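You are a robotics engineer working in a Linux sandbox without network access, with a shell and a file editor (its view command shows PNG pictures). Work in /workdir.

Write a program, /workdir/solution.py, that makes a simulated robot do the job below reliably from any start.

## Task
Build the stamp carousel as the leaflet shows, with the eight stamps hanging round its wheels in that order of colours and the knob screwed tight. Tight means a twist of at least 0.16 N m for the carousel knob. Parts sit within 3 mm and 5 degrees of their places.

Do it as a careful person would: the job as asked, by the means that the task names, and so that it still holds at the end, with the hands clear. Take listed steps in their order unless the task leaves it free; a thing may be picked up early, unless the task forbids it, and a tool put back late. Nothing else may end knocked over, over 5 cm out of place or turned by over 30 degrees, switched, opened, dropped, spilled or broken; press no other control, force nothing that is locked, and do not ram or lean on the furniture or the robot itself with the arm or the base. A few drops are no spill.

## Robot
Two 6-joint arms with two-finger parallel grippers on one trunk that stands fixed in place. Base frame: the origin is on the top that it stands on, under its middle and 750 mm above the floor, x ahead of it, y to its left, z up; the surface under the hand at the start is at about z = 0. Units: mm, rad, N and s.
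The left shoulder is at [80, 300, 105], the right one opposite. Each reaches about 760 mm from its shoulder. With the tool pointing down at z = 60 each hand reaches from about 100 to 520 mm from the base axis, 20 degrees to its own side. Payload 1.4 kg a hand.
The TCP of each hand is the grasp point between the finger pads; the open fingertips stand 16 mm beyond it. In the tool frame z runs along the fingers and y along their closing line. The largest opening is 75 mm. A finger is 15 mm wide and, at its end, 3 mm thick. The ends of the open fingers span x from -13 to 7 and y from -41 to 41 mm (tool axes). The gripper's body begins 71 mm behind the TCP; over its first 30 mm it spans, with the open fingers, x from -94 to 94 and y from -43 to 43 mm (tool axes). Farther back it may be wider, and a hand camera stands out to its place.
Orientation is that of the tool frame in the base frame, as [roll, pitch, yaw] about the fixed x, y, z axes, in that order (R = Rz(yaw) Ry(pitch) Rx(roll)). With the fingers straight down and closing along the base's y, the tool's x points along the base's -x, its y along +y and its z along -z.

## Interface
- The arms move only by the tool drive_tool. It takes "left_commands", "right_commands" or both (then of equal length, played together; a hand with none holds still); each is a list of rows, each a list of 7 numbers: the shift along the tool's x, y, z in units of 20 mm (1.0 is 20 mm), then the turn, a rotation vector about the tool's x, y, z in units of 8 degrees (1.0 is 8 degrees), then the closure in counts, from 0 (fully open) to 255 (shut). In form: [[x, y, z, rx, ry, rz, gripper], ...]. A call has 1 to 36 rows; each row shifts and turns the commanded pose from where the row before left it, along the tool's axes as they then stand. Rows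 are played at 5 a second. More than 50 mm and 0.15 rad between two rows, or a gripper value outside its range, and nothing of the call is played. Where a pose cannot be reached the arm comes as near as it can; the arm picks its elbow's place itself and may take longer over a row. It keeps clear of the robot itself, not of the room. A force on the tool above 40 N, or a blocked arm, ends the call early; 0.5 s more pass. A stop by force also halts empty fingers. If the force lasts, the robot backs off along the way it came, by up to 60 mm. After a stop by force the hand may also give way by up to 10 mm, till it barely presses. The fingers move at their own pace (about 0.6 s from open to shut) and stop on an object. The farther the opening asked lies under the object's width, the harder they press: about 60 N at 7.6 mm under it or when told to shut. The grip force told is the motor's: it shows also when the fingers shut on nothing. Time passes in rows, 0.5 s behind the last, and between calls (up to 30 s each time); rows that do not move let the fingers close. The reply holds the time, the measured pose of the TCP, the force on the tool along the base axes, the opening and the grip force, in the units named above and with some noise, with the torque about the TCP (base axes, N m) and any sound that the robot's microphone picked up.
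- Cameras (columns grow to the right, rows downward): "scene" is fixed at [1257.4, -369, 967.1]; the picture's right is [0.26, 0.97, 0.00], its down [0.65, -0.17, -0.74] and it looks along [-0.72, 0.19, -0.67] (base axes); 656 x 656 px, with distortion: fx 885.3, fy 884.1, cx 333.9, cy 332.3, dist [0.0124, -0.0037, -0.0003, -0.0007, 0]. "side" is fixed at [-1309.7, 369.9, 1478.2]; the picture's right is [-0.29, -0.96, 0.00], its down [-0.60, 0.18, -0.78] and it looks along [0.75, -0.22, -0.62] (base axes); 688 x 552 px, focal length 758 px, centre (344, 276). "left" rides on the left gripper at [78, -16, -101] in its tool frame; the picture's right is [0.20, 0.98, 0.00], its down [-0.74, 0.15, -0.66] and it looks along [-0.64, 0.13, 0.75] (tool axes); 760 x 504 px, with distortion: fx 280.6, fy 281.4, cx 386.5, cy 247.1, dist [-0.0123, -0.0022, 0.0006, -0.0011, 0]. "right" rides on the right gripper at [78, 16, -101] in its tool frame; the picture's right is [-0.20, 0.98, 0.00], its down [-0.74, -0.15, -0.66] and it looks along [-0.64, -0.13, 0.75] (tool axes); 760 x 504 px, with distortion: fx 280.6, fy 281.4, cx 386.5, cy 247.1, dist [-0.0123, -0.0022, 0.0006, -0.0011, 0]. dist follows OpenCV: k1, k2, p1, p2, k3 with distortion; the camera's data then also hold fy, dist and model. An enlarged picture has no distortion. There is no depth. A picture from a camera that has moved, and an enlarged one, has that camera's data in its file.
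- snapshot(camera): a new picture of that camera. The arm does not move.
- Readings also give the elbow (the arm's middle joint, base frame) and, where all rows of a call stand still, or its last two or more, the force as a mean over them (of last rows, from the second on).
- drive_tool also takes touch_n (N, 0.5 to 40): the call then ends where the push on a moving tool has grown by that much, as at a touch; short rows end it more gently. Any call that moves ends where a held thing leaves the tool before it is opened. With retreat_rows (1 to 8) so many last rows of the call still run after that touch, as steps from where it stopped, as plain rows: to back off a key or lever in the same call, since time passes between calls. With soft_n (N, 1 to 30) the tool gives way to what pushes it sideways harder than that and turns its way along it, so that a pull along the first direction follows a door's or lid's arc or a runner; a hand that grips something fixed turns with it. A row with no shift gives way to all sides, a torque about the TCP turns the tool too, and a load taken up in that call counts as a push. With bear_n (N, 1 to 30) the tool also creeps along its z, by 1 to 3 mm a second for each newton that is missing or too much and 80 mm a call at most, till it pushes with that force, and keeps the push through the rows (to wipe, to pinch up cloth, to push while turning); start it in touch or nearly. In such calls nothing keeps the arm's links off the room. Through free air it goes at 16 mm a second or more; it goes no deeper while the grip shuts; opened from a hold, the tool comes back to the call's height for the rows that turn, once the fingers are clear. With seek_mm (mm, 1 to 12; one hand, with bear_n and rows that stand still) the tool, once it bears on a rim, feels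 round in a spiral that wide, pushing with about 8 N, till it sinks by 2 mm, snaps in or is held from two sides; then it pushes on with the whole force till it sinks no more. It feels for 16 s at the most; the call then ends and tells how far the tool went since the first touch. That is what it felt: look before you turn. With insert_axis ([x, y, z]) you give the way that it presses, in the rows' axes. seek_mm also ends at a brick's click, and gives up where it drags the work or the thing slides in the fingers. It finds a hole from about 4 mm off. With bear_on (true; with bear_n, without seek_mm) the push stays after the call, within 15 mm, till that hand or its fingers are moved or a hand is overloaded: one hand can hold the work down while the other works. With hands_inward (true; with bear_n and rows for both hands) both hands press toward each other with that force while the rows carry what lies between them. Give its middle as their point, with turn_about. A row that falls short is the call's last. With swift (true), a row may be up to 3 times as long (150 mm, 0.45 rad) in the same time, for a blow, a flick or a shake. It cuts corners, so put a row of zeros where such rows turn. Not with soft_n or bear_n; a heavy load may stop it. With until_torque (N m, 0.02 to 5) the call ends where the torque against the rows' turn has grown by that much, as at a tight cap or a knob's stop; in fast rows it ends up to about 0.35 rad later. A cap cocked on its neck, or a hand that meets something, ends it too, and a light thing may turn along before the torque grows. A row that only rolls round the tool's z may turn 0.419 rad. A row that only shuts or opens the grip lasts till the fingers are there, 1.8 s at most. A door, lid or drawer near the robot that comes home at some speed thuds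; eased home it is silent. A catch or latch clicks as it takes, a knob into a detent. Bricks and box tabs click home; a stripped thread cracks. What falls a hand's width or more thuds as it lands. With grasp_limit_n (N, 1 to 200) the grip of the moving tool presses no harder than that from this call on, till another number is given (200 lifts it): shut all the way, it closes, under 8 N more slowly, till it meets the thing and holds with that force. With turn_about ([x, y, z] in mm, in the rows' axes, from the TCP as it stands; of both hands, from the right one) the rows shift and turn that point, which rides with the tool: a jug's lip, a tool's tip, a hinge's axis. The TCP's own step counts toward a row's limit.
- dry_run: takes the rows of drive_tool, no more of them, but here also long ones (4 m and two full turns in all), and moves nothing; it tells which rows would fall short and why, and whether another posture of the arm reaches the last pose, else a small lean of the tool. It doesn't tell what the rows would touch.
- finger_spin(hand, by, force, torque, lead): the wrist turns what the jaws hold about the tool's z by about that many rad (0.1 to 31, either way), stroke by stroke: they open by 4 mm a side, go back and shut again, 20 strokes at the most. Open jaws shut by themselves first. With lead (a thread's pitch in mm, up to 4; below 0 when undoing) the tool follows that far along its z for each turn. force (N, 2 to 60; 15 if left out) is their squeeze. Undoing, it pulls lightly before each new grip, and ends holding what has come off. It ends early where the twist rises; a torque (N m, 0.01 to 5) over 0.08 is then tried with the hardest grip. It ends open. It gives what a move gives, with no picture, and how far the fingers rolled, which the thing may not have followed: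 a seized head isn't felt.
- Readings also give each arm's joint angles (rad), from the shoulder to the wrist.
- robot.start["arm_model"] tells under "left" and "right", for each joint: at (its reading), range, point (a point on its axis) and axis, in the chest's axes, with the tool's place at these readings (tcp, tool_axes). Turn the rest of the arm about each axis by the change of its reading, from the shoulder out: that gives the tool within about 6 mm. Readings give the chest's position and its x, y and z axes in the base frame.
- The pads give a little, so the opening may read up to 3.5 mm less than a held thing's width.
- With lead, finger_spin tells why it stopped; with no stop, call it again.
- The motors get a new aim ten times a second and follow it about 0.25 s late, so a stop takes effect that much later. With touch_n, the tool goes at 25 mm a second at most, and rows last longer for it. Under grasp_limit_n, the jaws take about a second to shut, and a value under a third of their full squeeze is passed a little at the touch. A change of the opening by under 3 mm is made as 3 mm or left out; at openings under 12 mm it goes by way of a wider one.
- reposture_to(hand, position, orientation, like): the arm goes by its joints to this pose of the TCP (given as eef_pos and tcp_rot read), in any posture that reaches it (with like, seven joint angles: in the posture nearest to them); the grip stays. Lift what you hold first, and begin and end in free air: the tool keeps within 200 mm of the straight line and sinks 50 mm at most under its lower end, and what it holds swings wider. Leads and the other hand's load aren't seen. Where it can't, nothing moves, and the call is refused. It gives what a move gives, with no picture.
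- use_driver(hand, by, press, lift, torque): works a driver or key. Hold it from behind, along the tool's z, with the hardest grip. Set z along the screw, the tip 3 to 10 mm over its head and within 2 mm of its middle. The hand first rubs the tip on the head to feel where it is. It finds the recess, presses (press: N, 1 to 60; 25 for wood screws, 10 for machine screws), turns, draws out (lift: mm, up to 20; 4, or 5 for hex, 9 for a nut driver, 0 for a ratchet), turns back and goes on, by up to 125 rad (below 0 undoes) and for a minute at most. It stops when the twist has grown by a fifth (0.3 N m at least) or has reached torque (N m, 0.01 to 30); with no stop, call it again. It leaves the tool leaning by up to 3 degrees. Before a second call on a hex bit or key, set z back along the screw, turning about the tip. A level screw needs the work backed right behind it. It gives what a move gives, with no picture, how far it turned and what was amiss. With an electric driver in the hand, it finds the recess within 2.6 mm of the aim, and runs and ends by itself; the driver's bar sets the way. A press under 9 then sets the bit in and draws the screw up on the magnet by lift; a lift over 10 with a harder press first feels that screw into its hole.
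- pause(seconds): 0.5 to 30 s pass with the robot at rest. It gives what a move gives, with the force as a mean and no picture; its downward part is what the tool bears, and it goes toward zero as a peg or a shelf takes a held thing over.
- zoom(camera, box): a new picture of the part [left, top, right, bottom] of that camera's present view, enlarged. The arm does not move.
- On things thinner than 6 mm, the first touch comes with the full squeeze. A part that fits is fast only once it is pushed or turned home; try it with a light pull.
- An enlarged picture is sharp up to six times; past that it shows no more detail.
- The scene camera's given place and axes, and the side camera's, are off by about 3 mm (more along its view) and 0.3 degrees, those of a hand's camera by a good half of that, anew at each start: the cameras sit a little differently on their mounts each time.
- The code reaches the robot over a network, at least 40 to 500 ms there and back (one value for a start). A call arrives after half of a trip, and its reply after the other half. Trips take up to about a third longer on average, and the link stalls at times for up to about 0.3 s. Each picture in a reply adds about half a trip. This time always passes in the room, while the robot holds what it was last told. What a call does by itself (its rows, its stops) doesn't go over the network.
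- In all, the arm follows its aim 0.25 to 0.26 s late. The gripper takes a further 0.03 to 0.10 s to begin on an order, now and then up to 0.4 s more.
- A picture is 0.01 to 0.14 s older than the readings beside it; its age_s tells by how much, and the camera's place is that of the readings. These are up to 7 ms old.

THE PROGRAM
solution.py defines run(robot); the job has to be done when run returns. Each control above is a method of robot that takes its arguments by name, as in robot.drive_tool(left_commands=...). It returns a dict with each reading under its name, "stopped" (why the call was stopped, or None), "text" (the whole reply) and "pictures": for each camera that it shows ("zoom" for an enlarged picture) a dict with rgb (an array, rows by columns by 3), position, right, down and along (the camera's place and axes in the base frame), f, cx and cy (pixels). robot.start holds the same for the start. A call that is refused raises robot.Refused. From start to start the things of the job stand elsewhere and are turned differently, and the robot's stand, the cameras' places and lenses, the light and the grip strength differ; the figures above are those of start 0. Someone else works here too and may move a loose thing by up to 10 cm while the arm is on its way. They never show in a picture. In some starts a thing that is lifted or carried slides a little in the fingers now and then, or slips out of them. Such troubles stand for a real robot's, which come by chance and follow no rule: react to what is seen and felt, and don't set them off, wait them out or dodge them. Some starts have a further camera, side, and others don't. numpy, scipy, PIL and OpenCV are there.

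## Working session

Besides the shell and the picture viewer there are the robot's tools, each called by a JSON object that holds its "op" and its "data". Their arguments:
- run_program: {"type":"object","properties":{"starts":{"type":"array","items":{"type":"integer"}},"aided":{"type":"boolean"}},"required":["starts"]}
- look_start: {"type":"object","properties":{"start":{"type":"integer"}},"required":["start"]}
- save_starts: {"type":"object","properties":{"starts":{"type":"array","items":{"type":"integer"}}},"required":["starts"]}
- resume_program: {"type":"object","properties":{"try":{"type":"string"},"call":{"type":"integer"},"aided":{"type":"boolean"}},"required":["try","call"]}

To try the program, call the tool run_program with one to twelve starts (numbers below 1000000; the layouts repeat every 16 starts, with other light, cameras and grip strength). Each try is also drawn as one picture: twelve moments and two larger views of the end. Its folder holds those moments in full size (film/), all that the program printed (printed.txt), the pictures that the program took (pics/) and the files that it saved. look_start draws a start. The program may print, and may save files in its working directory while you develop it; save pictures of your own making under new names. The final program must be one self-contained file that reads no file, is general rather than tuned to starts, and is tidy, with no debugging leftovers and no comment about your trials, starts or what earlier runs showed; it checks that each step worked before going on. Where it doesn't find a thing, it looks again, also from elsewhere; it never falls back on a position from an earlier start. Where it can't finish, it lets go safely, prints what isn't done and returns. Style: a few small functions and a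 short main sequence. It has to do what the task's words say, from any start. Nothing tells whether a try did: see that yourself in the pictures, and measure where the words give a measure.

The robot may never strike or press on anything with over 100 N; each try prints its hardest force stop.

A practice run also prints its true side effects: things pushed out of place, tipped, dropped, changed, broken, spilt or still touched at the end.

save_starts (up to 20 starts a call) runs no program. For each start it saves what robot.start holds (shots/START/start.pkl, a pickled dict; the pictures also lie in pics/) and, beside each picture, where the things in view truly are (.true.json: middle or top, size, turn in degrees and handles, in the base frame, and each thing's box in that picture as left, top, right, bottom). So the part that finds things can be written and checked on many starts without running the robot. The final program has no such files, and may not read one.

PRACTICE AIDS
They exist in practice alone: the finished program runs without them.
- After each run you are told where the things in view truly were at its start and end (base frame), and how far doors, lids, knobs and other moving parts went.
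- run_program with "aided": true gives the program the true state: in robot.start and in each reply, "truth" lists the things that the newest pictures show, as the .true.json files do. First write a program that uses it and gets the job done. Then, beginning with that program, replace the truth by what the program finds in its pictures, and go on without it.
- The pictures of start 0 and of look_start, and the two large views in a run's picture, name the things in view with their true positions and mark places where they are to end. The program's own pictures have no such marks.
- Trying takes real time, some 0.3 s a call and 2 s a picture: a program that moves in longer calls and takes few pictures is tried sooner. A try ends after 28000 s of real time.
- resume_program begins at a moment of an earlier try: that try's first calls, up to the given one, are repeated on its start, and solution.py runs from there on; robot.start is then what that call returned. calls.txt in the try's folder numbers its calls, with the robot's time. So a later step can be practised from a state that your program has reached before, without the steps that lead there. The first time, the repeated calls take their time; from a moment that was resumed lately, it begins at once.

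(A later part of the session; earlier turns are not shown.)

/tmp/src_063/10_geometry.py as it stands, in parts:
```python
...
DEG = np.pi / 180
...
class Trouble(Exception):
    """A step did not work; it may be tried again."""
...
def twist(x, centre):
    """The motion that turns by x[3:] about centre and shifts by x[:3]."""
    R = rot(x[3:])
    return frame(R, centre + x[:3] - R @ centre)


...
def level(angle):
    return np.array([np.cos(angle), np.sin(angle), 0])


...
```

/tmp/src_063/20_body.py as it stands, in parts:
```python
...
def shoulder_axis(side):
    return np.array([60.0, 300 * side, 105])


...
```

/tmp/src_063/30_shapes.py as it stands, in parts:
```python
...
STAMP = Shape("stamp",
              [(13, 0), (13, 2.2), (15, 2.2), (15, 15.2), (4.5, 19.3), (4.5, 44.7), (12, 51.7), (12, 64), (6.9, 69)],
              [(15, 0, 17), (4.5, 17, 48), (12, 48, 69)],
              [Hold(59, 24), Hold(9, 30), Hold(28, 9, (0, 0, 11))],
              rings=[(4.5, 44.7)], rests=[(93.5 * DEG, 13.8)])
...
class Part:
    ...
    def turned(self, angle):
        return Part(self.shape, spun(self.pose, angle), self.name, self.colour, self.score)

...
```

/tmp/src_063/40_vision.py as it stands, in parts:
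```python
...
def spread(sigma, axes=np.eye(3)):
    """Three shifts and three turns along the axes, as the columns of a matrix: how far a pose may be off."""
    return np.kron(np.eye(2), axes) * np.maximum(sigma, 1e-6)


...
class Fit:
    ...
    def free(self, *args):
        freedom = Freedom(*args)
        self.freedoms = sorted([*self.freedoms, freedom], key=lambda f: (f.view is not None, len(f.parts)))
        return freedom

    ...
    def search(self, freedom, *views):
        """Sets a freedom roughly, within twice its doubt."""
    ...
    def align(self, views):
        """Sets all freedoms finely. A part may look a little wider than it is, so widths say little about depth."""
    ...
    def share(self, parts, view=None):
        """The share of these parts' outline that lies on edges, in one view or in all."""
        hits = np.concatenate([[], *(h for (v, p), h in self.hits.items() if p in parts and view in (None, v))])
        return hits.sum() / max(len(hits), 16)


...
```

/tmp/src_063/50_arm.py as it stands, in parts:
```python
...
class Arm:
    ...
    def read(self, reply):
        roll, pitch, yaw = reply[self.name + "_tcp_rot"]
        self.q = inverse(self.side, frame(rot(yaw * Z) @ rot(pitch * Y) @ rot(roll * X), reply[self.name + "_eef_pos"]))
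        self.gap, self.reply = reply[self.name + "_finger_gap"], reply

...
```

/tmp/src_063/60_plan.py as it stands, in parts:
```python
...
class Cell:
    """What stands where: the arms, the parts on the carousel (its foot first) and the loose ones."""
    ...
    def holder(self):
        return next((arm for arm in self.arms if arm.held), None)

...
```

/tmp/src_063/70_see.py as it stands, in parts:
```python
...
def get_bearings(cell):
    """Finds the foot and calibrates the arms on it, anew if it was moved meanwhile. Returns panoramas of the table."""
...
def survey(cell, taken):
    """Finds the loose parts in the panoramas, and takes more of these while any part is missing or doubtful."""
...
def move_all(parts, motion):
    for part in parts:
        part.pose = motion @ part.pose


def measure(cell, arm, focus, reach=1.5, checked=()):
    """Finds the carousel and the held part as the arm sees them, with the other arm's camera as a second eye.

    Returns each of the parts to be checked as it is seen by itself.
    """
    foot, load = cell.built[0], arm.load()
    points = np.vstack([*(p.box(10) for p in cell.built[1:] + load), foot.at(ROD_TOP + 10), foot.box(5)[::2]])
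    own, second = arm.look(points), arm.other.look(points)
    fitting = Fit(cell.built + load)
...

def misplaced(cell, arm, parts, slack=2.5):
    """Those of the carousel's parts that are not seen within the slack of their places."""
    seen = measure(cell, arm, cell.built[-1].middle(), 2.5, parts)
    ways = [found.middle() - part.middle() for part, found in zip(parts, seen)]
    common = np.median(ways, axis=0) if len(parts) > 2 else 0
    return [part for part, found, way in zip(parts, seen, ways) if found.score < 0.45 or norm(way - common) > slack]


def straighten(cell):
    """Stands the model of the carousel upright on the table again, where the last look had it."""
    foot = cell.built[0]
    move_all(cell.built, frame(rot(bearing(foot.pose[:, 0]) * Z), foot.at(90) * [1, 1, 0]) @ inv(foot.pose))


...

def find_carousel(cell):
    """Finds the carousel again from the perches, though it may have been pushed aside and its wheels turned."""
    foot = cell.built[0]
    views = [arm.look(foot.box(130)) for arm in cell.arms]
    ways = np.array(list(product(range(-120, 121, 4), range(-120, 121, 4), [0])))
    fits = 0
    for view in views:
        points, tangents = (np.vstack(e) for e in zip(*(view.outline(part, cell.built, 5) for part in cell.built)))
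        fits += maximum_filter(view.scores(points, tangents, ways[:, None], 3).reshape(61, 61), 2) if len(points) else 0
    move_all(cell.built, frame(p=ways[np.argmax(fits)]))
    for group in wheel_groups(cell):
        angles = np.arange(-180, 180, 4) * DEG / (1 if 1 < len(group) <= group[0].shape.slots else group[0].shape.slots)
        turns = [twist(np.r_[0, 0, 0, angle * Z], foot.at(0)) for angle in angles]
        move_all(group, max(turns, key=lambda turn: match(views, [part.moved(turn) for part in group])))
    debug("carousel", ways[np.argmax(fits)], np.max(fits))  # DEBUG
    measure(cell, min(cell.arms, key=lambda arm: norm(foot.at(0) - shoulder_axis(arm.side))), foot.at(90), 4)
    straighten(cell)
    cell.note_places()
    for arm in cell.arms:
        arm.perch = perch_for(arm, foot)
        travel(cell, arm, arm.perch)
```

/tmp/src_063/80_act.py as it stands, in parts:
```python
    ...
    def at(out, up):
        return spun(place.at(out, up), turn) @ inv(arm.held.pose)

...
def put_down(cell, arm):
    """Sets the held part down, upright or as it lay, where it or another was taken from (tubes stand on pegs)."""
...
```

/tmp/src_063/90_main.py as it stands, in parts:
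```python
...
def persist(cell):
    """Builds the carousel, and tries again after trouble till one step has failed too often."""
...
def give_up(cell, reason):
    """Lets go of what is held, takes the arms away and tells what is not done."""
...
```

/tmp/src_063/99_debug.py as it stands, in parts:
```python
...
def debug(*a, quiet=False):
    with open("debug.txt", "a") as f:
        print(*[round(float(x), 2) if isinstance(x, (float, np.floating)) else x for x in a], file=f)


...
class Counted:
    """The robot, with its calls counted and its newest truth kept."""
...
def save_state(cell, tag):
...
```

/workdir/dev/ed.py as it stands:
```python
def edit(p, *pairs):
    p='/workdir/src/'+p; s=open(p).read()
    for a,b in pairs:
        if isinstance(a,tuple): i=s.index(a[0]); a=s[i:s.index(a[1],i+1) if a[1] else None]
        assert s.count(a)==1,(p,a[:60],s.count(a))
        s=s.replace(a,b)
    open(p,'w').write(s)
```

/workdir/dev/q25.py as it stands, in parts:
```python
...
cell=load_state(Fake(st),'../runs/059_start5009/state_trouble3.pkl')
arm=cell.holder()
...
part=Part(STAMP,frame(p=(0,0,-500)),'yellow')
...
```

View /tmp/m.png

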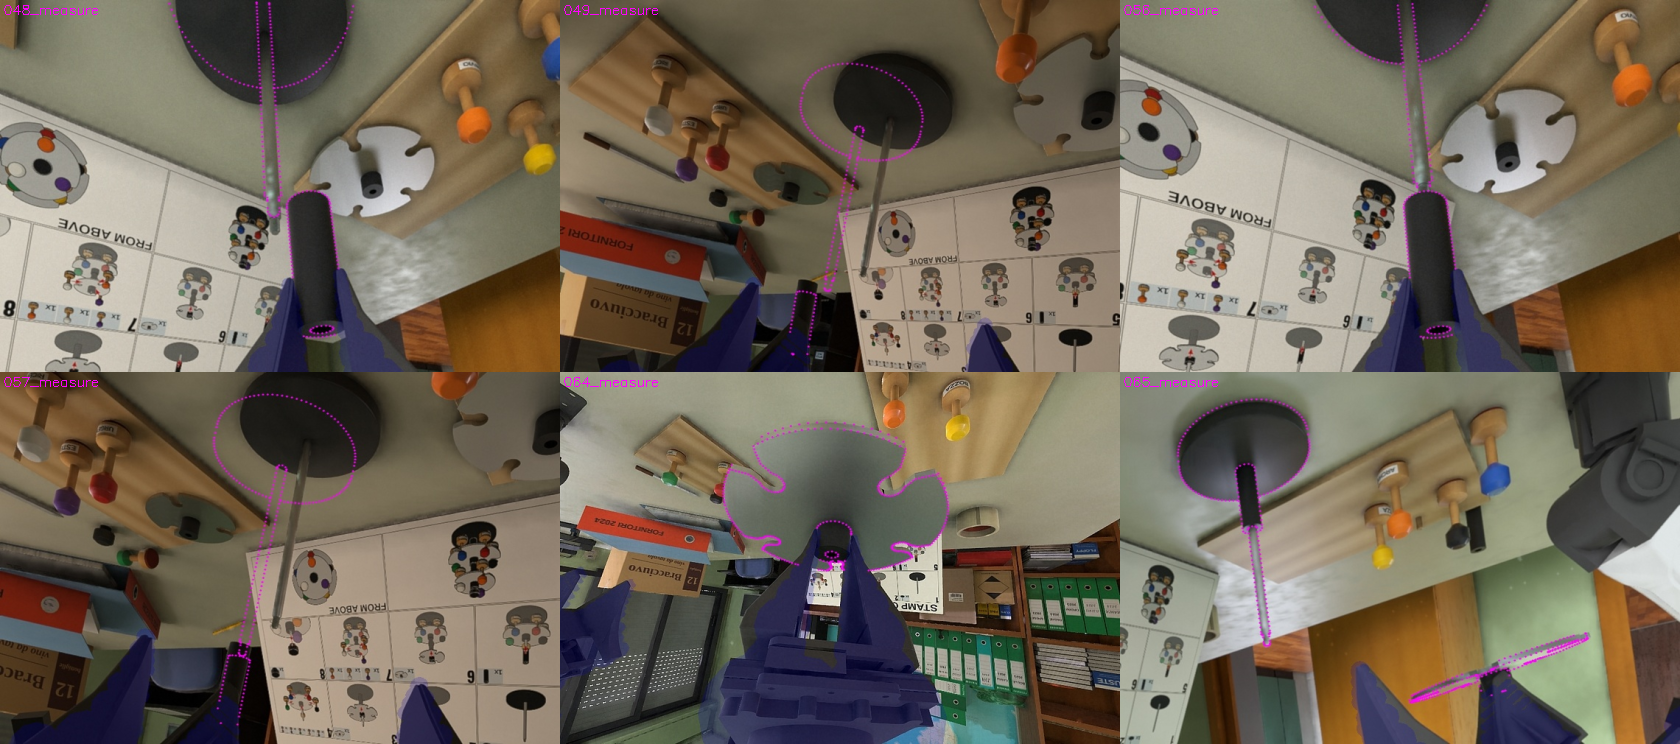

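```bash
cd /workdir && python3 - <<'EOF'
import sys; sys.path.insert(0,'dev')
from ed import edit
s=open('src/70_see.py').read()
i=s.index('def measure('); j=s.index('def misplaced(')
print(s[i:j])
i=s.index('def find_carousel('); print(s[i:])
EOF
sed -n 78,102p src/90_main.py
```

```text
def measure(cell, arm, focus, reach=1.5, checked=()):
    """Finds the carousel and the held part as the arm sees them, with the other arm's camera as a second eye.

    Returns each of the parts to be checked as it is seen by itself.
    """
    foot, load = cell.built[0], arm.load()
    points = np.vstack([*(p.box(10) for p in cell.built[1:] + load), foot.at(ROD_TOP + 10), foot.box(5)[::2]])
    own, second = arm.look(points), arm.other.look(points)
    fitting = Fit(cell.built + load)
    fitting.search(fitting.free(cell.built, focus, spread(np.array([1, 1, 1, 0.003, 0.003, 0]) * reach)), own)
    fitting.search(fitting.free(cell.built + load, focus, spread([4, 4, 4, 0.012, 0.012, 0.012]), second), second)
    for group in wheel_groups(cell):
        spin = spread([0, 0, 0, 0, 0, 0.02 * reach], foot.pose[:3, :3])
        fitting.search(fitting.free(group, foot.at(0), spin), own, second)
    if load:
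        fitting.search(fitting.free(load, arm.pose()[:3, 3], play_in(arm, min(0.4 * reach + 0.6, 2.5))), own, second)
    fitting.align([own, second])
    if fitting.share(cell.built, own) < 0.4 and reach < 7:
        debug("AGAIN", fitting.share(cell.built, own))  # DEBUG
        return measure(cell, arm, focus, 7, checked)
    if fitting.share(cell.built, second) < 0.4:
        fitting.align([own])
    for view in (own, second): draw(view, [fitting.placed(p, view) for p in fitting.parts], "measure")  # DEBUG
    debug("measure", arm.name, np.array([fitting.share(ps, v) for ps in (cell.built, load) for v in (own, second)]), *(np.r_[f.x[:3], f.x[3:] / DEG].round(1) if norm(f.doubt[:3]) > 1e-4 else f.x[5:] / DEG for f in fitting.freedoms))  # DEBUG
    debug("   truth", near_foot(arm.robot.last))  # DEBUG
    if fitting.share(cell.built) < 0.5 or fitting.share(cell.built, own) < 0.3:
        raise Trouble("the carousel is not where it was")
    if load and fitting.share(load) < 0.4:
        raise Trouble("the part in the fingers is not to be made out")
    if load:
        arm.held = fitting.placed(load[0]).moved(inv(arm.pose()))
    poses = [fitting.placed(part).pose for part in cell.built]
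    for part in checked:
        fitting.free([part], part.middle(), spread([1.5, 1.5, 2, 0.03, 0.03, 0]))
    if checked:
        fitting.align([own, second])
    seen = [replace(fitting.placed(part), score=fitting.share([part])) for part in checked]
    for part, pose in zip(cell.built, poses):
        part.pose = pose
    for p, s in zip(checked, seen): debug("   CHECK", p.name, fitting.share([p], own), fitting.share([p], second), s.middle() - p.middle(), rotvec((s.pose @ inv(p.pose))[:3, :3]) / DEG)  # DEBUG
    return seen



def find_carousel(cell):
    """Finds the carousel again from the perches, though it may have been pushed aside and its wheels turned."""
    foot = cell.built[0]
    views = [arm.look(foot.box(130)) for arm in cell.arms]
    ways = np.array(list(product(range(-120, 121, 4), range(-120, 121, 4), [0])))
    fits = 0
    for view in views:
        points, tangents = (np.vstack(e) for e in zip(*(view.outline(part, cell.built, 5) for part in cell.built)))
        fits += maximum_filter(view.scores(points, tangents, ways[:, None], 3).reshape(61, 61), 2) if len(points) else 0
    move_all(cell.built, frame(p=ways[np.argmax(fits)]))
    for group in wheel_groups(cell):
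        angles = np.arange(-180, 180, 4) * DEG / (1 if 1 < len(group) <= group[0].shape.slots else group[0].shape.slots)
        turns = [twist(np.r_[0, 0, 0, angle * Z], foot.at(0)) for angle in angles]
        move_all(group, max(turns, key=lambda turn: match(views, [part.moved(turn) for part in group])))
    debug("carousel", ways[np.argmax(fits)], np.max(fits))  # DEBUG
    measure(cell, min(cell.arms, key=lambda arm: norm(foot.at(0) - shoulder_axis(arm.side))), foot.at(90), 4)
    straighten(cell)
    cell.note_places()
    for arm in cell.arms:
        arm.perch = perch_for(arm, foot)
        travel(cell, arm, arm.perch)

            arm.grip(max(arm.opening, 40))
        travel(cell, arm, arm.perch)


def recover(cell, afresh):
    """After trouble: looks again at everything. A held part is kept, unless it has to be taken afresh."""
    withdraw(cell)
    find_carousel(cell)
    if arm := cell.holder():
        if look_at_load(arm, 5) > 0.45 and not afresh:
            return
        put_down(cell, arm)
    may_be_gone = [part for part in cell.built[1:] if part.shape is STAMP or part is cell.built[-1]]
    doubtful = misplaced(cell, cell.arms[1], may_be_gone, slack=np.inf)
    cell.built = [part for part in cell.built if part not in doubtful]
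    survey(cell, panoramas(cell))
    for part in doubtful:
        if sum(p.name == part.name for p in cell.built + cell.loose) < (2 if part.shape is TUBE else 1):
            cell.built.append(part)


def persist(cell):
    """Builds the carousel, and tries again after trouble till one step has failed too often."""
    failures = Counter()
    while True:
```

```bash
cd /workdir && python3 - <<'EOF'
import sys; sys.path.insert(0,'dev')
from ed import edit
edit('70_see.py',
('''    fitting.search(fitting.free(cell.built, focus, spread(np.array([1, 1, 1, 0.003, 0.003, 0]) * reach)), own)
''','''    whole = fitting.free(cell.built, focus, spread(np.array([1, 1, 1, 0.003, 0.003, 0]) * reach))
    fitting.search(whole, own)
'''),
('''    if fitting.share(cell.built, own) < 0.4 and reach < 7:
        debug("AGAIN", fitting.share(cell.built, own))  # DEBUG
        return measure(cell, arm, focus, 7, checked)
    if fitting.share(cell.built, second) < 0.4:
        fitting.align([own])
''','''    sure = [part for part in cell.built if part not in checked]
    shares = [max(fitting.share(cell.built, view), fitting.share(sure, view)) for view in (own, second)]
    if shares[1] < 0.5:
        fitting.align([own])
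'''),
('''    if fitting.share(cell.built) < 0.5 or fitting.share(cell.built, own) < 0.3:
        raise Trouble("the carousel is not where it was")
''','''    if min(shares) < 0.5 and (shares[0] < 0.7 or norm(whole.x[:3]) > 12):
        if reach < 7:
            debug("AGAIN", shares)  # DEBUG
            return measure(cell, arm, focus, 7, checked)
        raise Trouble("the carousel is not where it was")
'''),
('''    Returns each of the parts to be checked as it is seen by itself.
''','''    One eye alone counts only for a close fit near by. Returns each of the parts to be checked as it is seen by itself.
'''),
('''def find_carousel(cell):
    """Finds the carousel again from the perches, though it may have been pushed aside and its wheels turned."""
    foot = cell.built[0]
''','''def find_carousel(cell, doubtful):
    """Finds the carousel again from the perches, though it may have been pushed aside and its wheels turned."""
    foot = cell.built[0]
    straighten(cell)
'''),
('''    measure(cell, min(cell.arms, key=lambda arm: norm(foot.at(0) - shoulder_axis(arm.side))), foot.at(90), 4)
''','''    nearest = min((arm for arm in cell.arms if not arm.held), key=lambda arm: norm(foot.at(0) - shoulder_axis(arm.side)))
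    measure(cell, nearest, foot.at(90), 4, doubtful)
'''))
edit('90_main.py',
('''    find_carousel(cell)
    if arm := cell.holder():''','''    may_be_gone = [part for part in cell.built[1:] if part.shape is STAMP or part is cell.built[-1]]
    find_carousel(cell, may_be_gone)
    if arm := cell.holder():'''),
('''        put_down(cell, arm)
    may_be_gone = [part for part in cell.built[1:] if part.shape is STAMP or part is cell.built[-1]]
''','''        put_down(cell, arm)
'''))
EOF
grep -n -v "# DEBUG" src/[1-8]*.py src/90*.py | awk -F: '{l=$0; sub(/^[^:]*:[^:]*:/,"",l); if (length(l)>120) print $1":"$2}'; grep -n "def hand_over" -A22 src/80_act.py
```

```text
src/70_see.py:271
78:def hand_over(cell, giver, place):
79-    """Passes the held part to the other arm, which takes it by its other end."""
80-    travel(cell, giver, giver.perch)
81-    plan = handover_plan(cell, giver.grasp, giver.load()[0], place)
82-    if not plan:
83-        raise Trouble("no way to hand the part over")
84-    _, shown, taking = plan
85-    travel(cell, giver, giver.joints(giver.grasp.pose(shown)))
86-    look_at_load(giver)
87-    part = giver.load()[0]
88-    draw_near(cell, taking, part)
89-    take(cell, taking, part)
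90-    let_go(giver)
91-    giver.glide(backed(giver.goal, 60))
92-    taking.arm.glide(backed(taking.arm.goal, 30))
93-    travel(cell, giver, giver.perch)
94-    look_at_load(taking.arm)
95-    return taking.arm
96-
97-
98-def turn_at(arm, place):
99-    """How the held part is best turned at its place."""
100-    if not (plan := place.plan(arm.grasp, arm.held)):
```

```bash
cd /workdir && python3 - <<'EOF'
import sys; sys.path.insert(0,'dev')
from ed import edit
edit('70_see.py',
('''    nearest = min((arm for arm in cell.arms if not arm.held), key=lambda arm: norm(foot.at(0) - shoulder_axis(arm.side)))
    measure(cell, nearest, foot.at(90), 4, doubtful)
''','''    freest = min(cell.arms, key=lambda arm: (bool(arm.held), norm(foot.at(0) - shoulder_axis(arm.side))))
    measure(cell, freest, foot.at(90), 4, doubtful)
'''))
EOF
cat > dev/r_shift.py <<'EOF'
# practice only: shifts (and turns) the model of the carousel before a part is fitted
class Enough(Exception):
    pass

_S = {}
_fit_part, _thread, _hang = fit_part, thread, hang


def fake(cell):
    n = len(cell.built)
    if n in _S["shifts"]:
        d, turn = _S["shifts"].pop(n)
        debug("FAKE SHIFT", n, d, turn / DEG, "from", cell.built[0].at(0))
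        print("FAKE SHIFT", n, d[:2].round(), round(turn / DEG), "from", cell.built[0].at(0)[:2].round())
        move_all(cell.built, twist(np.r_[d, turn * Z], cell.built[0].at(0)))


def thread(cell, arm, place):
    fake(cell)
    return _thread(cell, arm, place)


def hang(cell, arm, place):
    fake(cell)
    return _hang(cell, arm, place)


def fit_part(cell, places, put):
    if len(cell.built) >= 5:
        raise Enough()
    return _fit_part(cell, places, put)


def run(robot):
    rng = np.random.default_rng(int(abs(robot.start["left_eef_pos"][0] * 10 + robot.start["right_eef_pos"][2] * 1000)))
    far = {1: 70, 2: 70, 3: 22, 4: 22}
    _S["shifts"] = {n: (rng.uniform(8, far[n]) * level(rng.uniform(0, 6.28)), rng.uniform(-0.5, 0.5)) for n in far}
    robot = Counted(robot)
    cell = Cell(robot)
    try:
        survey(cell, get_bearings(cell))
        save_state(cell, "01")
        persist(cell)
    except Enough:
        print("enough; foot", cell.built[0].at(0).round(1))
    except (Trouble, robot.Refused) as reason:
        give_up(cell, reason)
EOF
python3 build.py dev/r_shift.py
```

```text
2266 lines
```

{"op": "run_program", "data": {"starts": [8001,8004,8007,8009,8010,8011,8012,8014], "aided": true}}

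```text
start 8001: the program ran to its end; ended at 549 s after 311 calls; force stops 0; side effects: none; picture: runs/065_start8001/film.png
truly, at the start (base frame, mm): carousel foot middle [324.0, -73.0, 91.0], turned -48.0 degrees; spacer tube middle [106.0, 92.0, 36.0], turned -45.0 degrees; large stamp wheel middle [253.0, 147.0, 19.0], turned -45.0 degrees; urgent stamp middle [440.0, -272.0, 43.0], turned -34.0 degrees; shipped stamp middle [62.0, 126.0, 35.0], turned -119.0 degrees; checked stamp middle [458.0, -362.0, 43.0], turned -34.0 degrees; draft stamp middle [107.0, 1.0, 43.0], turned -103.0 degrees; void stamp middle [103.0, -105.0, 14.0], turned 134.0 degrees; spacer tube middle [626.0, -272.0, 36.0], turned -65.0 degrees; small stamp wheel middle [536.0, -199.0, 19.0], turned -34.0 degrees; filed stamp middle [191.0, 59.0, 43.0], turned -89.0 degrees; received stamp middle [404.0, -326.0, 43.0], turned -34.0 degrees; export stamp middle [494.0, -308.0, 43.0], turned -34.0 degrees; carousel knob middle [665.0, -227.0, 20.0], turned 142.0 degrees; tape roll middle [403.0, 382.0, 24.0], turned -135.0 degrees; right stamp board middle [519.0, -270.0, 12.0], turned -34.0 degrees
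truly, at the end (base frame, mm): carousel foot middle [324.0, -73.0, 91.0], turned -48.0 degrees; spacer tube middle [324.0, -73.0, 46.0], turned -108.0 degrees; large stamp wheel middle [325.0, -73.0, 84.0], turned -90.0 degrees; urgent stamp middle [440.0, -272.0, 43.0], turned -34.0 degrees; shipped stamp middle [308.0, -123.0, 65.0], turned 152.0 degrees; checked stamp middle [458.0, -362.0, 43.0], turned -34.0 degrees; draft stamp middle [366.0, -42.0, 65.0], turned -78.0 degrees; void stamp middle [103.0, -105.0, 14.0], turned 134.0 degrees; spacer tube middle [626.0, -272.0, 36.0], turned -65.0 degrees; small stamp wheel middle [536.0, -199.0, 19.0], turned -34.0 degrees; filed stamp middle [191.0, 59.0, 43.0], turned -89.0 degrees; received stamp middle [404.0, -326.0, 43.0], turned -34.0 degrees; export stamp middle [494.0, -308.0, 43.0], turned -34.0 degrees; carousel knob middle [665.0, -227.0, 20.0], turned 142.0 degrees; left stamp board middle [205.0, 99.0, 12.0], turned -45.0 degrees; tape roll middle [403.0, 382.0, 24.0], turned -135.0 degrees
FAKE SHIFT 1 [ 9. 29.] 10 from [322. -73.]
Trouble: the carousel is not where it was
FAKE SHIFT 2 [-66.   4.] -6 from [322. -73.]
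Trouble: the carousel is not where it was
FAKE SHIFT 3 [-11. -12.] 17 from [321. -74.]
FAKE SHIFT 4 [ 8. -4.] 6 from [325. -72.]
enough; foot [320.7 -71.6   0. ]

start 8004: the program ran to its end; ended at 622 s after 378 calls; force stops 0; side effects: none; picture: runs/065_start8004/film.png
truly, at the start (base frame, mm): carousel foot middle [271.0, 133.0, 91.0], turned -177.0 degrees; spacer tube middle [254.0, 459.0, 28.0], turned 148.0 degrees; large stamp wheel middle [421.0, 320.0, 19.0], turned 7.0 degrees; urgent stamp middle [284.0, -68.0, 43.0], turned -93.0 degrees; shipped stamp middle [186.0, 279.0, 43.0], turned 16.0 degrees; checked stamp middle [215.0, -129.0, 43.0], turned -93.0 degrees; draft stamp middle [265.0, 256.0, 43.0], turned 72.0 degrees; void stamp middle [315.0, 291.0, 43.0], turned 85.0 degrees; spacer tube middle [246.0, -196.0, 36.0], turned -93.0 degrees; small stamp wheel middle [415.0, -69.0, 19.0], turned -6.0 degrees; filed stamp middle [219.0, 331.0, 43.0], turned -101.0 degrees; received stamp middle [219.0, -64.0, 43.0], turned -93.0 degrees; export stamp middle [430.0, -213.0, 43.0], turned -25.0 degrees; carousel knob middle [373.0, -274.0, 12.0], turned 74.0 degrees; left stamp board middle [315.0, 325.0, 12.0], turned -90.0 degrees; ballpoint pen middle [271.0, -320.0, 4.0], turned -172.0 degrees
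truly, at the end (base frame, mm): carousel foot middle [271.0, 133.0, 91.0], turned -177.0 degrees; spacer tube middle [254.0, 459.0, 28.0], turned 148.0 degrees; large stamp wheel middle [271.0, 134.0, 84.0], turned -18.0 degrees; urgent stamp middle [284.0, -68.0, 43.0], turned -93.0 degrees; shipped stamp middle [219.0, 133.0, 65.0], turned 26.0 degrees; checked stamp middle [248.0, -171.0, 22.0], turned -147.0 degrees; draft stamp middle [313.0, 103.0, 65.0], turned 56.0 degrees; void stamp middle [315.0, 291.0, 43.0], turned 85.0 degrees; spacer tube middle [270.0, 133.0, 46.0], turned -37.0 degrees; small stamp wheel middle [415.0, -69.0, 19.0], turned -6.0 degrees; filed stamp middle [219.0, 331.0, 43.0], turned -101.0 degrees; received stamp middle [219.0, -64.0, 43.0], turned -93.0 degrees; export stamp middle [429.0, -213.0, 43.0], turned -25.0 degrees; carousel knob middle [373.0, -274.0, 12.0], turned 74.0 degrees; left stamp board middle [315.0, 325.0, 12.0], turned -90.0 degrees; right stamp board middle [325.0, -135.0, 12.0], turned -93.0 degrees
truly, parts that move: file cover turns from 0 (shut) to 178 (open) degrees: -0 at the start, -0 to -0 on the way, -0 at the end
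FAKE SHIFT 1 [-45.  11.] 14 from [273. 131.]
Trouble: the carousel is not where it was
FAKE SHIFT 2 [ 63. -27.] 22 from [276. 131.]
Trouble: the carousel is not where it was
Trouble: the right arm was stopped: the part slipped out of its fingers
FAKE SHIFT 3 [ -6. -12.] -17 from [274. 129.]
FAKE SHIFT 4 [ -3. -17.] -14 from [274. 130.]
Trouble: the carousel is not where it was
enough; foot [273.1 130.3   0. ]

start 8007: the program ran to its end; ended at 1007 s after 517 calls; force stops 0; side effects: none; picture: runs/065_start8007/film.png
truly, at the start (base frame, mm): carousel foot middle [313.0, -4.0, 91.0], turned -94.0 degrees; spacer tube middle [241.0, 269.0, 36.0], turned 99.0 degrees; large stamp wheel middle [388.0, 184.0, 19.0], turned 2.0 degrees; urgent stamp middle [437.0, -314.0, 43.0], turned -133.0 degrees; shipped stamp middle [205.0, 160.0, 43.0], turned -90.0 degrees; checked stamp middle [193.0, -268.0, 43.0], turned -80.0 degrees; draft stamp middle [255.0, 318.0, 43.0], turned 26.0 degrees; void stamp middle [85.0, 167.0, 14.0], turned 78.0 degrees; spacer tube middle [391.0, -307.0, 36.0], turned 17.0 degrees; small stamp wheel middle [398.0, -189.0, 19.0], turned -148.0 degrees; filed stamp middle [270.0, 160.0, 43.0], turned -90.0 degrees; received stamp middle [181.0, -204.0, 43.0], turned -80.0 degrees; export stamp middle [257.0, -256.0, 43.0], turned -80.0 degrees; carousel knob middle [329.0, -316.0, 20.0], turned -80.0 degrees; left stamp board middle [315.0, 225.0, 12.0], turned -90.0 degrees; right stamp board middle [301.0, -248.0, 12.0], turned -80.0 degrees
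truly, at the end (base frame, mm): carousel foot middle [313.0, -4.0, 91.0], turned -94.0 degrees; spacer tube middle [241.0, 269.0, 36.0], turned 99.0 degrees; large stamp wheel middle [314.0, -3.0, 84.0], turned -80.0 degrees; urgent stamp middle [437.0, -314.0, 43.0], turned -133.0 degrees; shipped stamp middle [205.0, 160.0, 43.0], turned -90.0 degrees; checked stamp middle [350.0, 34.0, 65.0], turned -78.0 degrees; draft stamp middle [290.0, 42.0, 65.0], turned -67.0 degrees; void stamp middle [85.0, 167.0, 14.0], turned 78.0 degrees; spacer tube middle [314.0, -3.0, 46.0], turned 144.0 degrees; small stamp wheel middle [398.0, -189.0, 19.0], turned -148.0 degrees; filed stamp middle [270.0, 160.0, 43.0], turned -90.0 degrees; received stamp middle [181.0, -204.0, 43.0], turned -80.0 degrees; export stamp middle [257.0, -256.0, 43.0], turned -80.0 degrees; carousel knob middle [329.0, -316.0, 20.0], turned -80.0 degrees; left stamp board middle [315.0, 225.0, 12.0], turned -90.0 degrees; right stamp board middle [301.0, -248.0, 12.0], turned -80.0 degrees
FAKE SHIFT 1 [20. 35.] 26 from [312.  -6.]
Trouble: the carousel is not where it was
Trouble: the left arm was stopped: stopped in row 3 (left hand): the held thing left the tool; the commanded pose is now the measured one
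Trouble: the left arm was stopped: the part slipped out of its fingers
Trouble: the left arm was stopped: the part slipped out of its fingers
FAKE SHIFT 2 [23. 47.] 26 from [312.  -7.]
Trouble: the carousel is not where it was
FAKE SHIFT 3 [-17.   5.] -20 from [311.  -4.]
FAKE SHIFT 4 [-13. -10.] -6 from [313.  -4.]
enough; foot [312.5  -3.    0. ]

start 8009: the program ran to its end; ended at 425 s after 293 calls; force stops 0; side effects: none; picture: runs/065_start8009/film.png
truly, at the start (base frame, mm): carousel foot middle [324.0, 116.0, 91.0], turned -80.0 degrees; spacer tube middle [202.0, 434.0, 28.0], turned 103.0 degrees; large stamp wheel middle [393.0, 308.0, 19.0], turned -93.0 degrees; urgent stamp middle [273.0, -106.0, 43.0], turned -86.0 degrees; shipped stamp middle [151.0, 260.0, 35.0], turned 127.0 degrees; checked stamp middle [213.0, -175.0, 43.0], turned -86.0 degrees; draft stamp middle [279.0, 314.0, 43.0], turned -93.0 degrees; void stamp middle [204.0, 338.0, 43.0], turned 137.0 degrees; spacer tube middle [252.0, -237.0, 36.0], turned -86.0 degrees; small stamp wheel middle [440.0, -204.0, 19.0], turned -5.0 degrees; filed stamp middle [236.0, 249.0, 43.0], turned 29.0 degrees; received stamp middle [463.0, -92.0, 43.0], turned 41.0 degrees; export stamp middle [366.0, -115.0, 43.0], turned 85.0 degrees; carousel knob middle [342.0, -239.0, 20.0], turned -86.0 degrees; left stamp board middle [324.0, 312.0, 12.0], turned -93.0 degrees; ballpoint pen middle [271.0, -320.0, 4.0], turned -172.0 degrees
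truly, at the end (base frame, mm): carousel foot middle [324.0, 116.0, 91.0], turned -80.0 degrees; spacer tube middle [202.0, 434.0, 28.0], turned 103.0 degrees; large stamp wheel middle [324.0, 115.0, 84.0], turned -147.0 degrees; urgent stamp middle [321.0, 63.0, 65.0], turned -59.0 degrees; shipped stamp middle [151.0, 260.0, 35.0], turned 127.0 degrees; checked stamp middle [213.0, -174.0, 43.0], turned -86.0 degrees; draft stamp middle [296.0, 159.0, 65.0], turned -169.0 degrees; void stamp middle [204.0, 338.0, 43.0], turned 137.0 degrees; spacer tube middle [324.0, 116.0, 46.0], turned -66.0 degrees; small stamp wheel middle [440.0, -203.0, 19.0], turned -5.0 degrees; filed stamp middle [236.0, 249.0, 43.0], turned 29.0 degrees; received stamp middle [463.0, -92.0, 43.0], turned 41.0 degrees; export stamp middle [366.0, -115.0, 43.0], turned 84.0 degrees; carousel knob middle [342.0, -238.0, 20.0], turned -86.0 degrees; left stamp board middle [324.0, 312.0, 12.0], turned -93.0 degrees; right stamp board middle [322.0, -167.0, 12.0], turned -86.0 degrees
FAKE SHIFT 1 [ 43. -53.] 14 from [324. 112.]
Trouble: the carousel is not where it was
FAKE SHIFT 2 [  5. -46.] 15 from [326. 113.]
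Trouble: the carousel is not where it was
FAKE SHIFT 3 [ 2. -9.] 6 from [323. 113.]
FAKE SHIFT 4 [ -8. -17.] -19 from [327. 114.]
enough; foot [324.4 111.3   0. ]

start 8010: the program ran to its end; ended at 456 s after 293 calls; force stops 0; side effects: none; picture: runs/065_start8010/film.png
truly, at the start (base frame, mm): carousel foot middle [378.0, 160.0, 91.0], turned -111.0 degrees; spacer tube middle [257.0, 502.0, 28.0], turned -107.0 degrees; large stamp wheel middle [424.0, 347.0, 19.0], turned 10.0 degrees; urgent stamp middle [291.0, -46.0, 43.0], turned -85.0 degrees; shipped stamp middle [135.0, 317.0, 14.0], turned 80.0 degrees; checked stamp middle [232.0, -115.0, 43.0], turned -85.0 degrees; draft stamp middle [264.0, 319.0, 43.0], turned -71.0 degrees; void stamp middle [307.0, 400.0, 43.0], turned 159.0 degrees; spacer tube middle [272.0, -177.0, 36.0], turned -85.0 degrees; small stamp wheel middle [441.0, -22.0, 19.0], turned -8.0 degrees; filed stamp middle [249.0, 386.0, 43.0], turned 7.0 degrees; received stamp middle [384.0, -132.0, 43.0], turned -17.0 degrees; export stamp middle [436.0, -197.0, 43.0], turned -71.0 degrees; carousel knob middle [466.0, -122.0, 20.0], turned -32.0 degrees; ballpoint pen middle [321.0, -270.0, 4.0], turned -172.0 degrees; left stamp board middle [365.0, 375.0, 12.0], turned -90.0 degrees
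truly, at the end (base frame, mm): carousel foot middle [378.0, 160.0, 91.0], turned -111.0 degrees; spacer tube middle [257.0, 502.0, 28.0], turned -107.0 degrees; large stamp wheel middle [378.0, 160.0, 84.0], turned -44.0 degrees; urgent stamp middle [384.0, 211.0, 65.0], turned -64.0 degrees; shipped stamp middle [135.0, 317.0, 14.0], turned 80.0 degrees; checked stamp middle [341.0, 122.0, 65.0], turned -33.0 degrees; draft stamp middle [264.0, 319.0, 43.0], turned -71.0 degrees; void stamp middle [307.0, 400.0, 43.0], turned 159.0 degrees; spacer tube middle [378.0, 160.0, 46.0], turned -20.0 degrees; small stamp wheel middle [441.0, -22.0, 19.0], turned -8.0 degrees; filed stamp middle [249.0, 386.0, 43.0], turned 7.0 degrees; received stamp middle [384.0, -132.0, 43.0], turned -17.0 degrees; export stamp middle [436.0, -197.0, 43.0], turned -71.0 degrees; carousel knob middle [466.0, -122.0, 20.0], turned -32.0 degrees; left stamp board middle [365.0, 375.0, 12.0], turned -90.0 degrees; right stamp board middle [341.0, -106.0, 12.0], turned -85.0 degrees
truly, parts that move: file cover turns from 0 (shut) to 178 (open) degrees: -0 at the start, -0 to -0 on the way, -0 at the end
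FAKE SHIFT 1 [ 33. -10.] 7 from [379. 158.]
Trouble: the carousel is not where it was
FAKE SHIFT 2 [ -9. -12.] 2 from [381. 158.]
FAKE SHIFT 3 [12.  4.] 20 from [377. 159.]
FAKE SHIFT 4 [-8. -2.] 11 from [377. 158.]
enough; foot [378. 160.   0.]

start 8011: the program ran to its end; ended at 474 s after 352 calls; force stops 0; side effects: none; picture: runs/065_start8011/film.png
truly, at the start (base frame, mm): carousel foot middle [358.0, 186.0, 91.0], turned 86.0 degrees; spacer tube middle [221.0, 371.0, 36.0], turned 80.0 degrees; large stamp wheel middle [442.0, 406.0, 19.0], turned -81.0 degrees; urgent stamp middle [479.0, -262.0, 14.0], turned -15.0 degrees; shipped stamp middle [296.0, 472.0, 43.0], turned 150.0 degrees; checked stamp middle [255.0, -95.0, 43.0], turned -90.0 degrees; draft stamp middle [275.0, 329.0, 43.0], turned 0.0 degrees; void stamp middle [259.0, 373.0, 43.0], turned -88.0 degrees; spacer tube middle [290.0, -160.0, 36.0], turned -90.0 degrees; small stamp wheel middle [490.0, -19.0, 19.0], turned 175.0 degrees; filed stamp middle [327.0, 310.0, 43.0], turned -88.0 degrees; received stamp middle [255.0, -30.0, 43.0], turned -90.0 degrees; export stamp middle [320.0, -95.0, 43.0], turned -90.0 degrees; carousel knob middle [453.0, -154.0, 20.0], turned 89.0 degrees; left stamp board middle [369.0, 377.0, 12.0], turned -88.0 degrees; ballpoint pen middle [321.0, -270.0, 4.0], turned -172.0 degrees
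truly, at the end (base frame, mm): carousel foot middle [358.0, 186.0, 91.0], turned 86.0 degrees; spacer tube middle [221.0, 371.0, 36.0], turned 80.0 degrees; large stamp wheel middle [359.0, 186.0, 84.0], turned -119.0 degrees; urgent stamp middle [479.0, -262.0, 14.0], turned -15.0 degrees; shipped stamp middle [314.0, 211.0, 64.0], turned 82.0 degrees; checked stamp middle [321.0, 151.0, 64.0], turned -103.0 degrees; draft stamp middle [275.0, 329.0, 43.0], turned 0.0 degrees; void stamp middle [259.0, 373.0, 43.0], turned -88.0 degrees; spacer tube middle [359.0, 186.0, 46.0], turned -63.0 degrees; small stamp wheel middle [490.0, -19.0, 19.0], turned 174.0 degrees; filed stamp middle [327.0, 310.0, 43.0], turned -88.0 degrees; received stamp middle [255.0, -30.0, 43.0], turned -90.0 degrees; export stamp middle [320.0, -95.0, 43.0], turned -90.0 degrees; carousel knob middle [453.0, -154.0, 20.0], turned 89.0 degrees; left stamp board middle [369.0, 377.0, 12.0], turned -88.0 degrees; ballpoint pen middle [321.0, -270.0, 4.0], turned -172.0 degrees
truly, parts that move: file cover turns from 0 (shut) to 178 (open) degrees: -0 at the start, -0 to -0 on the way, -0 at the end
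FAKE SHIFT 1 [ 35. -15.] 8 from [359. 188.]
Trouble: the carousel is not where it was
FAKE SHIFT 2 [-63. -18.] 18 from [361. 188.]
Trouble: the carousel is not where it was
FAKE SHIFT 3 [16. -3.] 19 from [359. 189.]
FAKE SHIFT 4 [  7. -10.] -21 from [361. 187.]
enough; foot [357.8 188.6  -0. ]

start 8012: the program ran to its end; ended at 744 s after 416 calls; force stops 0; side effects: none; picture: runs/065_start8012/film.png
truly, at the start (base frame, mm): carousel foot middle [335.0, 8.0, 91.0], turned -80.0 degrees; spacer tube middle [200.0, 269.0, 36.0], turned -151.0 degrees; large stamp wheel middle [397.0, 184.0, 19.0], turned -98.0 degrees; urgent stamp middle [259.0, -163.0, 43.0], turned -90.0 degrees; shipped stamp middle [205.0, 160.0, 43.0], turned -90.0 degrees; checked stamp middle [450.0, -393.0, 14.0], turned -10.0 degrees; draft stamp middle [254.0, 247.0, 43.0], turned -155.0 degrees; void stamp middle [205.0, 225.0, 43.0], turned -90.0 degrees; spacer tube middle [228.0, -292.0, 36.0], turned -90.0 degrees; small stamp wheel middle [403.0, -214.0, 19.0], turned 8.0 degrees; filed stamp middle [270.0, 160.0, 43.0], turned -90.0 degrees; received stamp middle [194.0, -162.0, 43.0], turned -90.0 degrees; export stamp middle [258.0, -228.0, 43.0], turned -90.0 degrees; carousel knob middle [386.0, -380.0, 12.0], turned 32.0 degrees; left stamp board middle [315.0, 225.0, 12.0], turned -90.0 degrees; right stamp board middle [303.0, -228.0, 12.0], turned -90.0 degrees
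truly, at the end (base frame, mm): carousel foot middle [335.0, 8.0, 91.0], turned -80.0 degrees; spacer tube middle [200.0, 269.0, 36.0], turned -151.0 degrees; large stamp wheel middle [336.0, 9.0, 84.0], turned -86.0 degrees; urgent stamp middle [375.0, 43.0, 65.0], turned -84.0 degrees; shipped stamp middle [205.0, 160.0, 43.0], turned -90.0 degrees; checked stamp middle [450.0, -393.0, 14.0], turned -10.0 degrees; draft stamp middle [254.0, 247.0, 43.0], turned -155.0 degrees; void stamp middle [381.0, -20.0, 65.0], turned -95.0 degrees; spacer tube middle [335.0, 9.0, 46.0], turned -77.0 degrees; small stamp wheel middle [403.0, -214.0, 19.0], turned 8.0 degrees; filed stamp middle [270.0, 160.0, 43.0], turned -90.0 degrees; received stamp middle [194.0, -162.0, 43.0], turned -91.0 degrees; export stamp middle [258.0, -227.0, 43.0], turned -91.0 degrees; carousel knob middle [386.0, -380.0, 12.0], turned 32.0 degrees; right stamp board middle [303.0, -228.0, 12.0], turned -91.0 degrees; left stamp board middle [315.0, 225.0, 12.0], turned -90.0 degrees
FAKE SHIFT 1 [-14.   8.] -15 from [334.  11.]
FAKE SHIFT 2 [-27. -10.] -27 from [334.  13.]
Trouble: the carousel is not where it was
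FAKE SHIFT 3 [8. 8.] -5 from [333.  14.]
FAKE SHIFT 4 [ 4. 13.] 14 from [334.  15.]
enough; foot [334.1   8.9   0. ]

start 8014: the program ran to its end; ended at 529 s after 284 calls; force stops 0; side effects: none; picture: runs/065_start8014/film.png
truly, at the start (base frame, mm): carousel foot middle [352.0, -30.0, 91.0], turned 152.0 degrees; spacer tube middle [207.0, 7.0, 36.0], turned 174.0 degrees; large stamp wheel middle [246.0, 160.0, 19.0], turned -41.0 degrees; urgent stamp middle [435.0, -221.0, 43.0], turned -47.0 degrees; shipped stamp middle [152.0, 5.0, 43.0], turned -40.0 degrees; checked stamp middle [432.0, -313.0, 43.0], turned -47.0 degrees; draft stamp middle [120.0, 44.0, 43.0], turned -168.0 degrees; void stamp middle [104.0, -102.0, 14.0], turned 128.0 degrees; spacer tube middle [714.0, -230.0, 28.0], turned 139.0 degrees; small stamp wheel middle [570.0, -138.0, 19.0], turned 138.0 degrees; filed stamp middle [66.0, -61.0, 14.0], turned 132.0 degrees; received stamp middle [388.0, -265.0, 43.0], turned -47.0 degrees; export stamp middle [480.0, -268.0, 43.0], turned -47.0 degrees; carousel knob middle [589.0, -265.0, 20.0], turned -60.0 degrees; tape roll middle [403.0, 382.0, 24.0], turned -135.0 degrees; right stamp board middle [513.0, -237.0, 12.0], turned -47.0 degrees
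truly, at the end (base frame, mm): carousel foot middle [352.0, -30.0, 91.0], turned 152.0 degrees; spacer tube middle [352.0, -30.0, 46.0], turned 106.0 degrees; large stamp wheel middle [352.0, -29.0, 84.0], turned -78.0 degrees; urgent stamp middle [435.0, -221.0, 43.0], turned -47.0 degrees; shipped stamp middle [386.0, 10.0, 65.0], turned -21.0 degrees; checked stamp middle [432.0, -313.0, 43.0], turned -47.0 degrees; draft stamp middle [301.0, -40.0, 65.0], turned -157.0 degrees; void stamp middle [104.0, -102.0, 14.0], turned 128.0 degrees; spacer tube middle [714.0, -230.0, 28.0], turned 139.0 degrees; small stamp wheel middle [570.0, -138.0, 19.0], turned 138.0 degrees; filed stamp middle [66.0, -61.0, 14.0], turned 132.0 degrees; received stamp middle [388.0, -265.0, 43.0], turned -47.0 degrees; export stamp middle [480.0, -268.0, 43.0], turned -47.0 degrees; carousel knob middle [589.0, -265.0, 20.0], turned -60.0 degrees; left stamp board middle [201.0, 108.0, 12.0], turned -41.0 degrees; tape roll middle [403.0, 382.0, 24.0], turned -135.0 degrees
FAKE SHIFT 1 [28. 21.] -29 from [350. -32.]
Trouble: the carousel is not where it was
FAKE SHIFT 2 [-2. 18.] 25 from [351. -32.]
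FAKE SHIFT 3 [ 9. -4.] 14 from [350. -33.]
FAKE SHIFT 4 [16.  9.] 13 from [348. -31.]
enough; foot [348.7 -28.3   0. ]
```

```bash
cd /workdir && for s in 8007 8004; do echo == $s; grep -n -E "FAKE|TROUBLE|^carousel|AGAIN|stayed|SOUND|stopped|=== state|^plan|gripped|^load|^found" runs/065_start$s/debug.txt | grep -v "found" | cut -c1-260 | sed -n 8,40p; done; grep -n -B1 -A3 "held thing left" runs/065_start8007/debug.txt | cut -c1-900 | head -20
```

```text
== 8007
79:TROUBLE the carousel is not where it was 91
80:=== state trouble0 call 91 time 88.2 199.0 real 303
83:carousel [-20 -36   0] 1.71
88:load right 0.99 [-0.13 -0.04  0.17] [ 0.05  0.1  -0.07]
109:=== state 02 call 128 time 208.9 242.8 real 350
110:plan large wheel 14.18 left (17, 24) 25.0 350.0 False
122:gripped left 22.6 24 22.0 off [ 0.18  0.1  -0.07]
123:stopped left [ 0.17 -0.3   0.05 -0.11  0.5   0.25] ['time: 272.8', "left joints allow a turn about the tool's z of: [1.92, -2.269]", 'stopped in row 3 (left hand): the held thing left the tool; the commanded pose is now the measured one']
124:TROUBLE the left arm was stopped: stopped in row 3 (left hand): the held thing left the tool; the commanded pose is now the measured one 145
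125:=== state trouble1 call 145 time 272.8 242.8 real 382
127:stopped left [-0.84  0.19  0.22  0.28 -0.48 -0.46] ['time: 277.8', "left joints allow a turn about the tool's z of: [2.269, -2.094]"]
128:TROUBLE the left arm was stopped: the part slipped out of its fingers 146
129:=== state trouble2 call 146 time 277.8 242.8 real 387
132:carousel [0 0 0] 1.68
173:plan large wheel 13.45 left (17, 24) 25.0 330.0 False
185:gripped left 23.5 24 22.6 off [-0.27 -0.03 -0.57]
186:stopped left [ 0.21 -0.15  0.23 -0.29  0.39  0.27] ['time: 425.5', "left joints allow a turn about the tool's z of: [1.396, -2.793]", 'stopped in row 3 (left hand): the held thing left the tool; the commanded pose is now the measured one']
187:TROUBLE the left arm was stopped: the part slipped out of its fingers 214
188:=== state trouble3 call 214 time 425.5 374.3 real 613
191:carousel [0 0 0] 1.63
232:plan large wheel 13.92 right (17, 24) 40.0 80.0 False
244:gripped right 22.0 24 20.8 off [2.14 0.44 2.37]
245:load right 0.91 [-0.88  0.55  0.77] [ 3.71 -0.31  4.67]
246:FAKE SHIFT 2 [22.8  47.31  0.  ] 25.6 from [311.68  -6.66  -4.96]
250:AGAIN [np.float64(0.12307692307692308), np.float64(0.16964285714285715)]
253:TROUBLE the carousel is not where it was 296
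254:=== state trouble4 call 296 time 482.6 599.7 real 869
257:carousel [-24 -48   0] 1.03
263:load right 0.9 [2.   0.07 2.57] [-0.13  0.01  0.06]
303:plan large wheel 14.45 left (17, 24) 25.0 50.0 False
315:gripped left 22.9 24 22.4 off [-0.35 -0.14  0.14]
316:load left 0.93 [ 0.06 -0.02  0.02] [-0.14 -0.03 -0.04]
333:=== state 03 call 405 time 815.7 723.4 real 1068
== 8004
77:TROUBLE the carousel is not where it was 90
78:=== state trouble0 call 90 time 183.3 177.3 real 257
81:carousel [ 48 -12   0] 1.51
86:load left 0.99 [ 0.64 -0.25 -0.43] [ 0.31  0.04 -0.57]
99:SOUND 121 heard: thud
104:=== state 02 call 127 time 218.5 191.6 real 306
105:plan large wheel 14.32 left (17, 24) 35.0 0.0 False
117:gripped left 22.1 24 23.4 off [ 1.24 -0.05 -0.31]
118:load left 0.88 [-0.45 -0.72  0.06] [-1.99 -0.19 -3.  ]
119:FAKE SHIFT 2 [ 63.33 -27.33   0.  ] 22.19 from [275.56 130.51   0.  ]
123:AGAIN [np.float64(0.3088235294117647), np.float64(0.06751054852320675)]
126:TROUBLE the carousel is not where it was 153
127:=== state trouble1 call 153 time 256.8 191.6 real 352
130:carousel [-64  24   0] 1.01
136:load left 0.9 [ 0.03 -0.01  0.  ] [-0.08  0.01 -0.09]
153:=== state 03 call 187 time 291.7 265.9 real 396
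154:plan green 15.32 right (59, 24) 30.0 40.0 False
166:gripped right 22.9 24 24.4 off [ 0.49 -0.88 -0.75]
167:stopped right [ 0.21  0.34 -0.15  0.09  0.29  0.13] ['time: 339.4', "right joints allow a turn about the tool's z of: [2.094, -2.443]", 'stopped in row 3 (right hand): the held thing left the tool; the commanded pose is now the measured one']
168:TROUBLE the right arm was stopped: the part slipped out of its fingers 204
169:=== state trouble2 call 204 time 291.7 339.4 real 690
172:carousel [ 0 -4  0] 1.22
212:plan blue 18.01 right (59, 24) 50.0 80.0 False
226:gripped right 22.6 24 24.3 off [3.07 0.2  1.49]
227:load right 0.82 [0.   0.08 0.11] [ 0.28 -1.48 -0.95]
230:FAKE SHIFT 3 [ -5.68 -12.12   0.  ] -16.77 from [274.27 129.13  -5.5 ]
250:=== state 04 call 314 time 497.9 530.1 real 944
251:plan yellow 17.76 left (59, 24) 20.0 350.0 False
263:gripped left 22.9 24 24.6 off [-1.22  0.59 -0.18]
264:load left 0.92 [-0.1   0.05 -0.29] [-0.7   0.18  0.66]
265:FAKE SHIFT 4 [ -3.   -17.26   0.  ] -14.26 from [274.34 129.58  -0.  ]
269:AGAIN [np.float64(0.05128205128205128), np.float64(0.8832853025936599)]
272:TROUBLE the carousel is not where it was 342
122-gripped left 22.6 24 22.0 off [ 0.18  0.1  -0.07]
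123:stopped left [ 0.17 -0.3   0.05 -0.11  0.5   0.25] ['time: 272.8', "left joints allow a turn about the tool's z of: [1.92, -2.269]", 'stopped in row 3 (left hand): the held thing left the tool; the commanded pose is now the measured one']
124:TROUBLE the left arm was stopped: stopped in row 3 (left hand): the held thing left the tool; the commanded pose is now the measured one 145
125-=== state trouble1 call 145 time 272.8 242.8 real 382
126-route left 2 29.54
127-stopped left [-0.84  0.19  0.22  0.28 -0.48 -0.46] ['time: 277.8', "left joints allow a turn about the tool's z of: [2.269, -2.094]"]
--
185-gripped left 23.5 24 22.6 off [-0.27 -0.03 -0.57]
186:stopped left [ 0.21 -0.15  0.23 -0.29  0.39  0.27] ['time: 425.5', "left joints allow a turn about the tool's z of: [1.396, -2.793]", 'stopped in row 3 (left hand): the held thing left the tool; the commanded pose is now the measured one']
187-TROUBLE the left arm was stopped: the part slipped out of its fingers 214
188-=== state trouble3 call 214 time 425.5 374.3 real 613
189-route left 1 42.12
```

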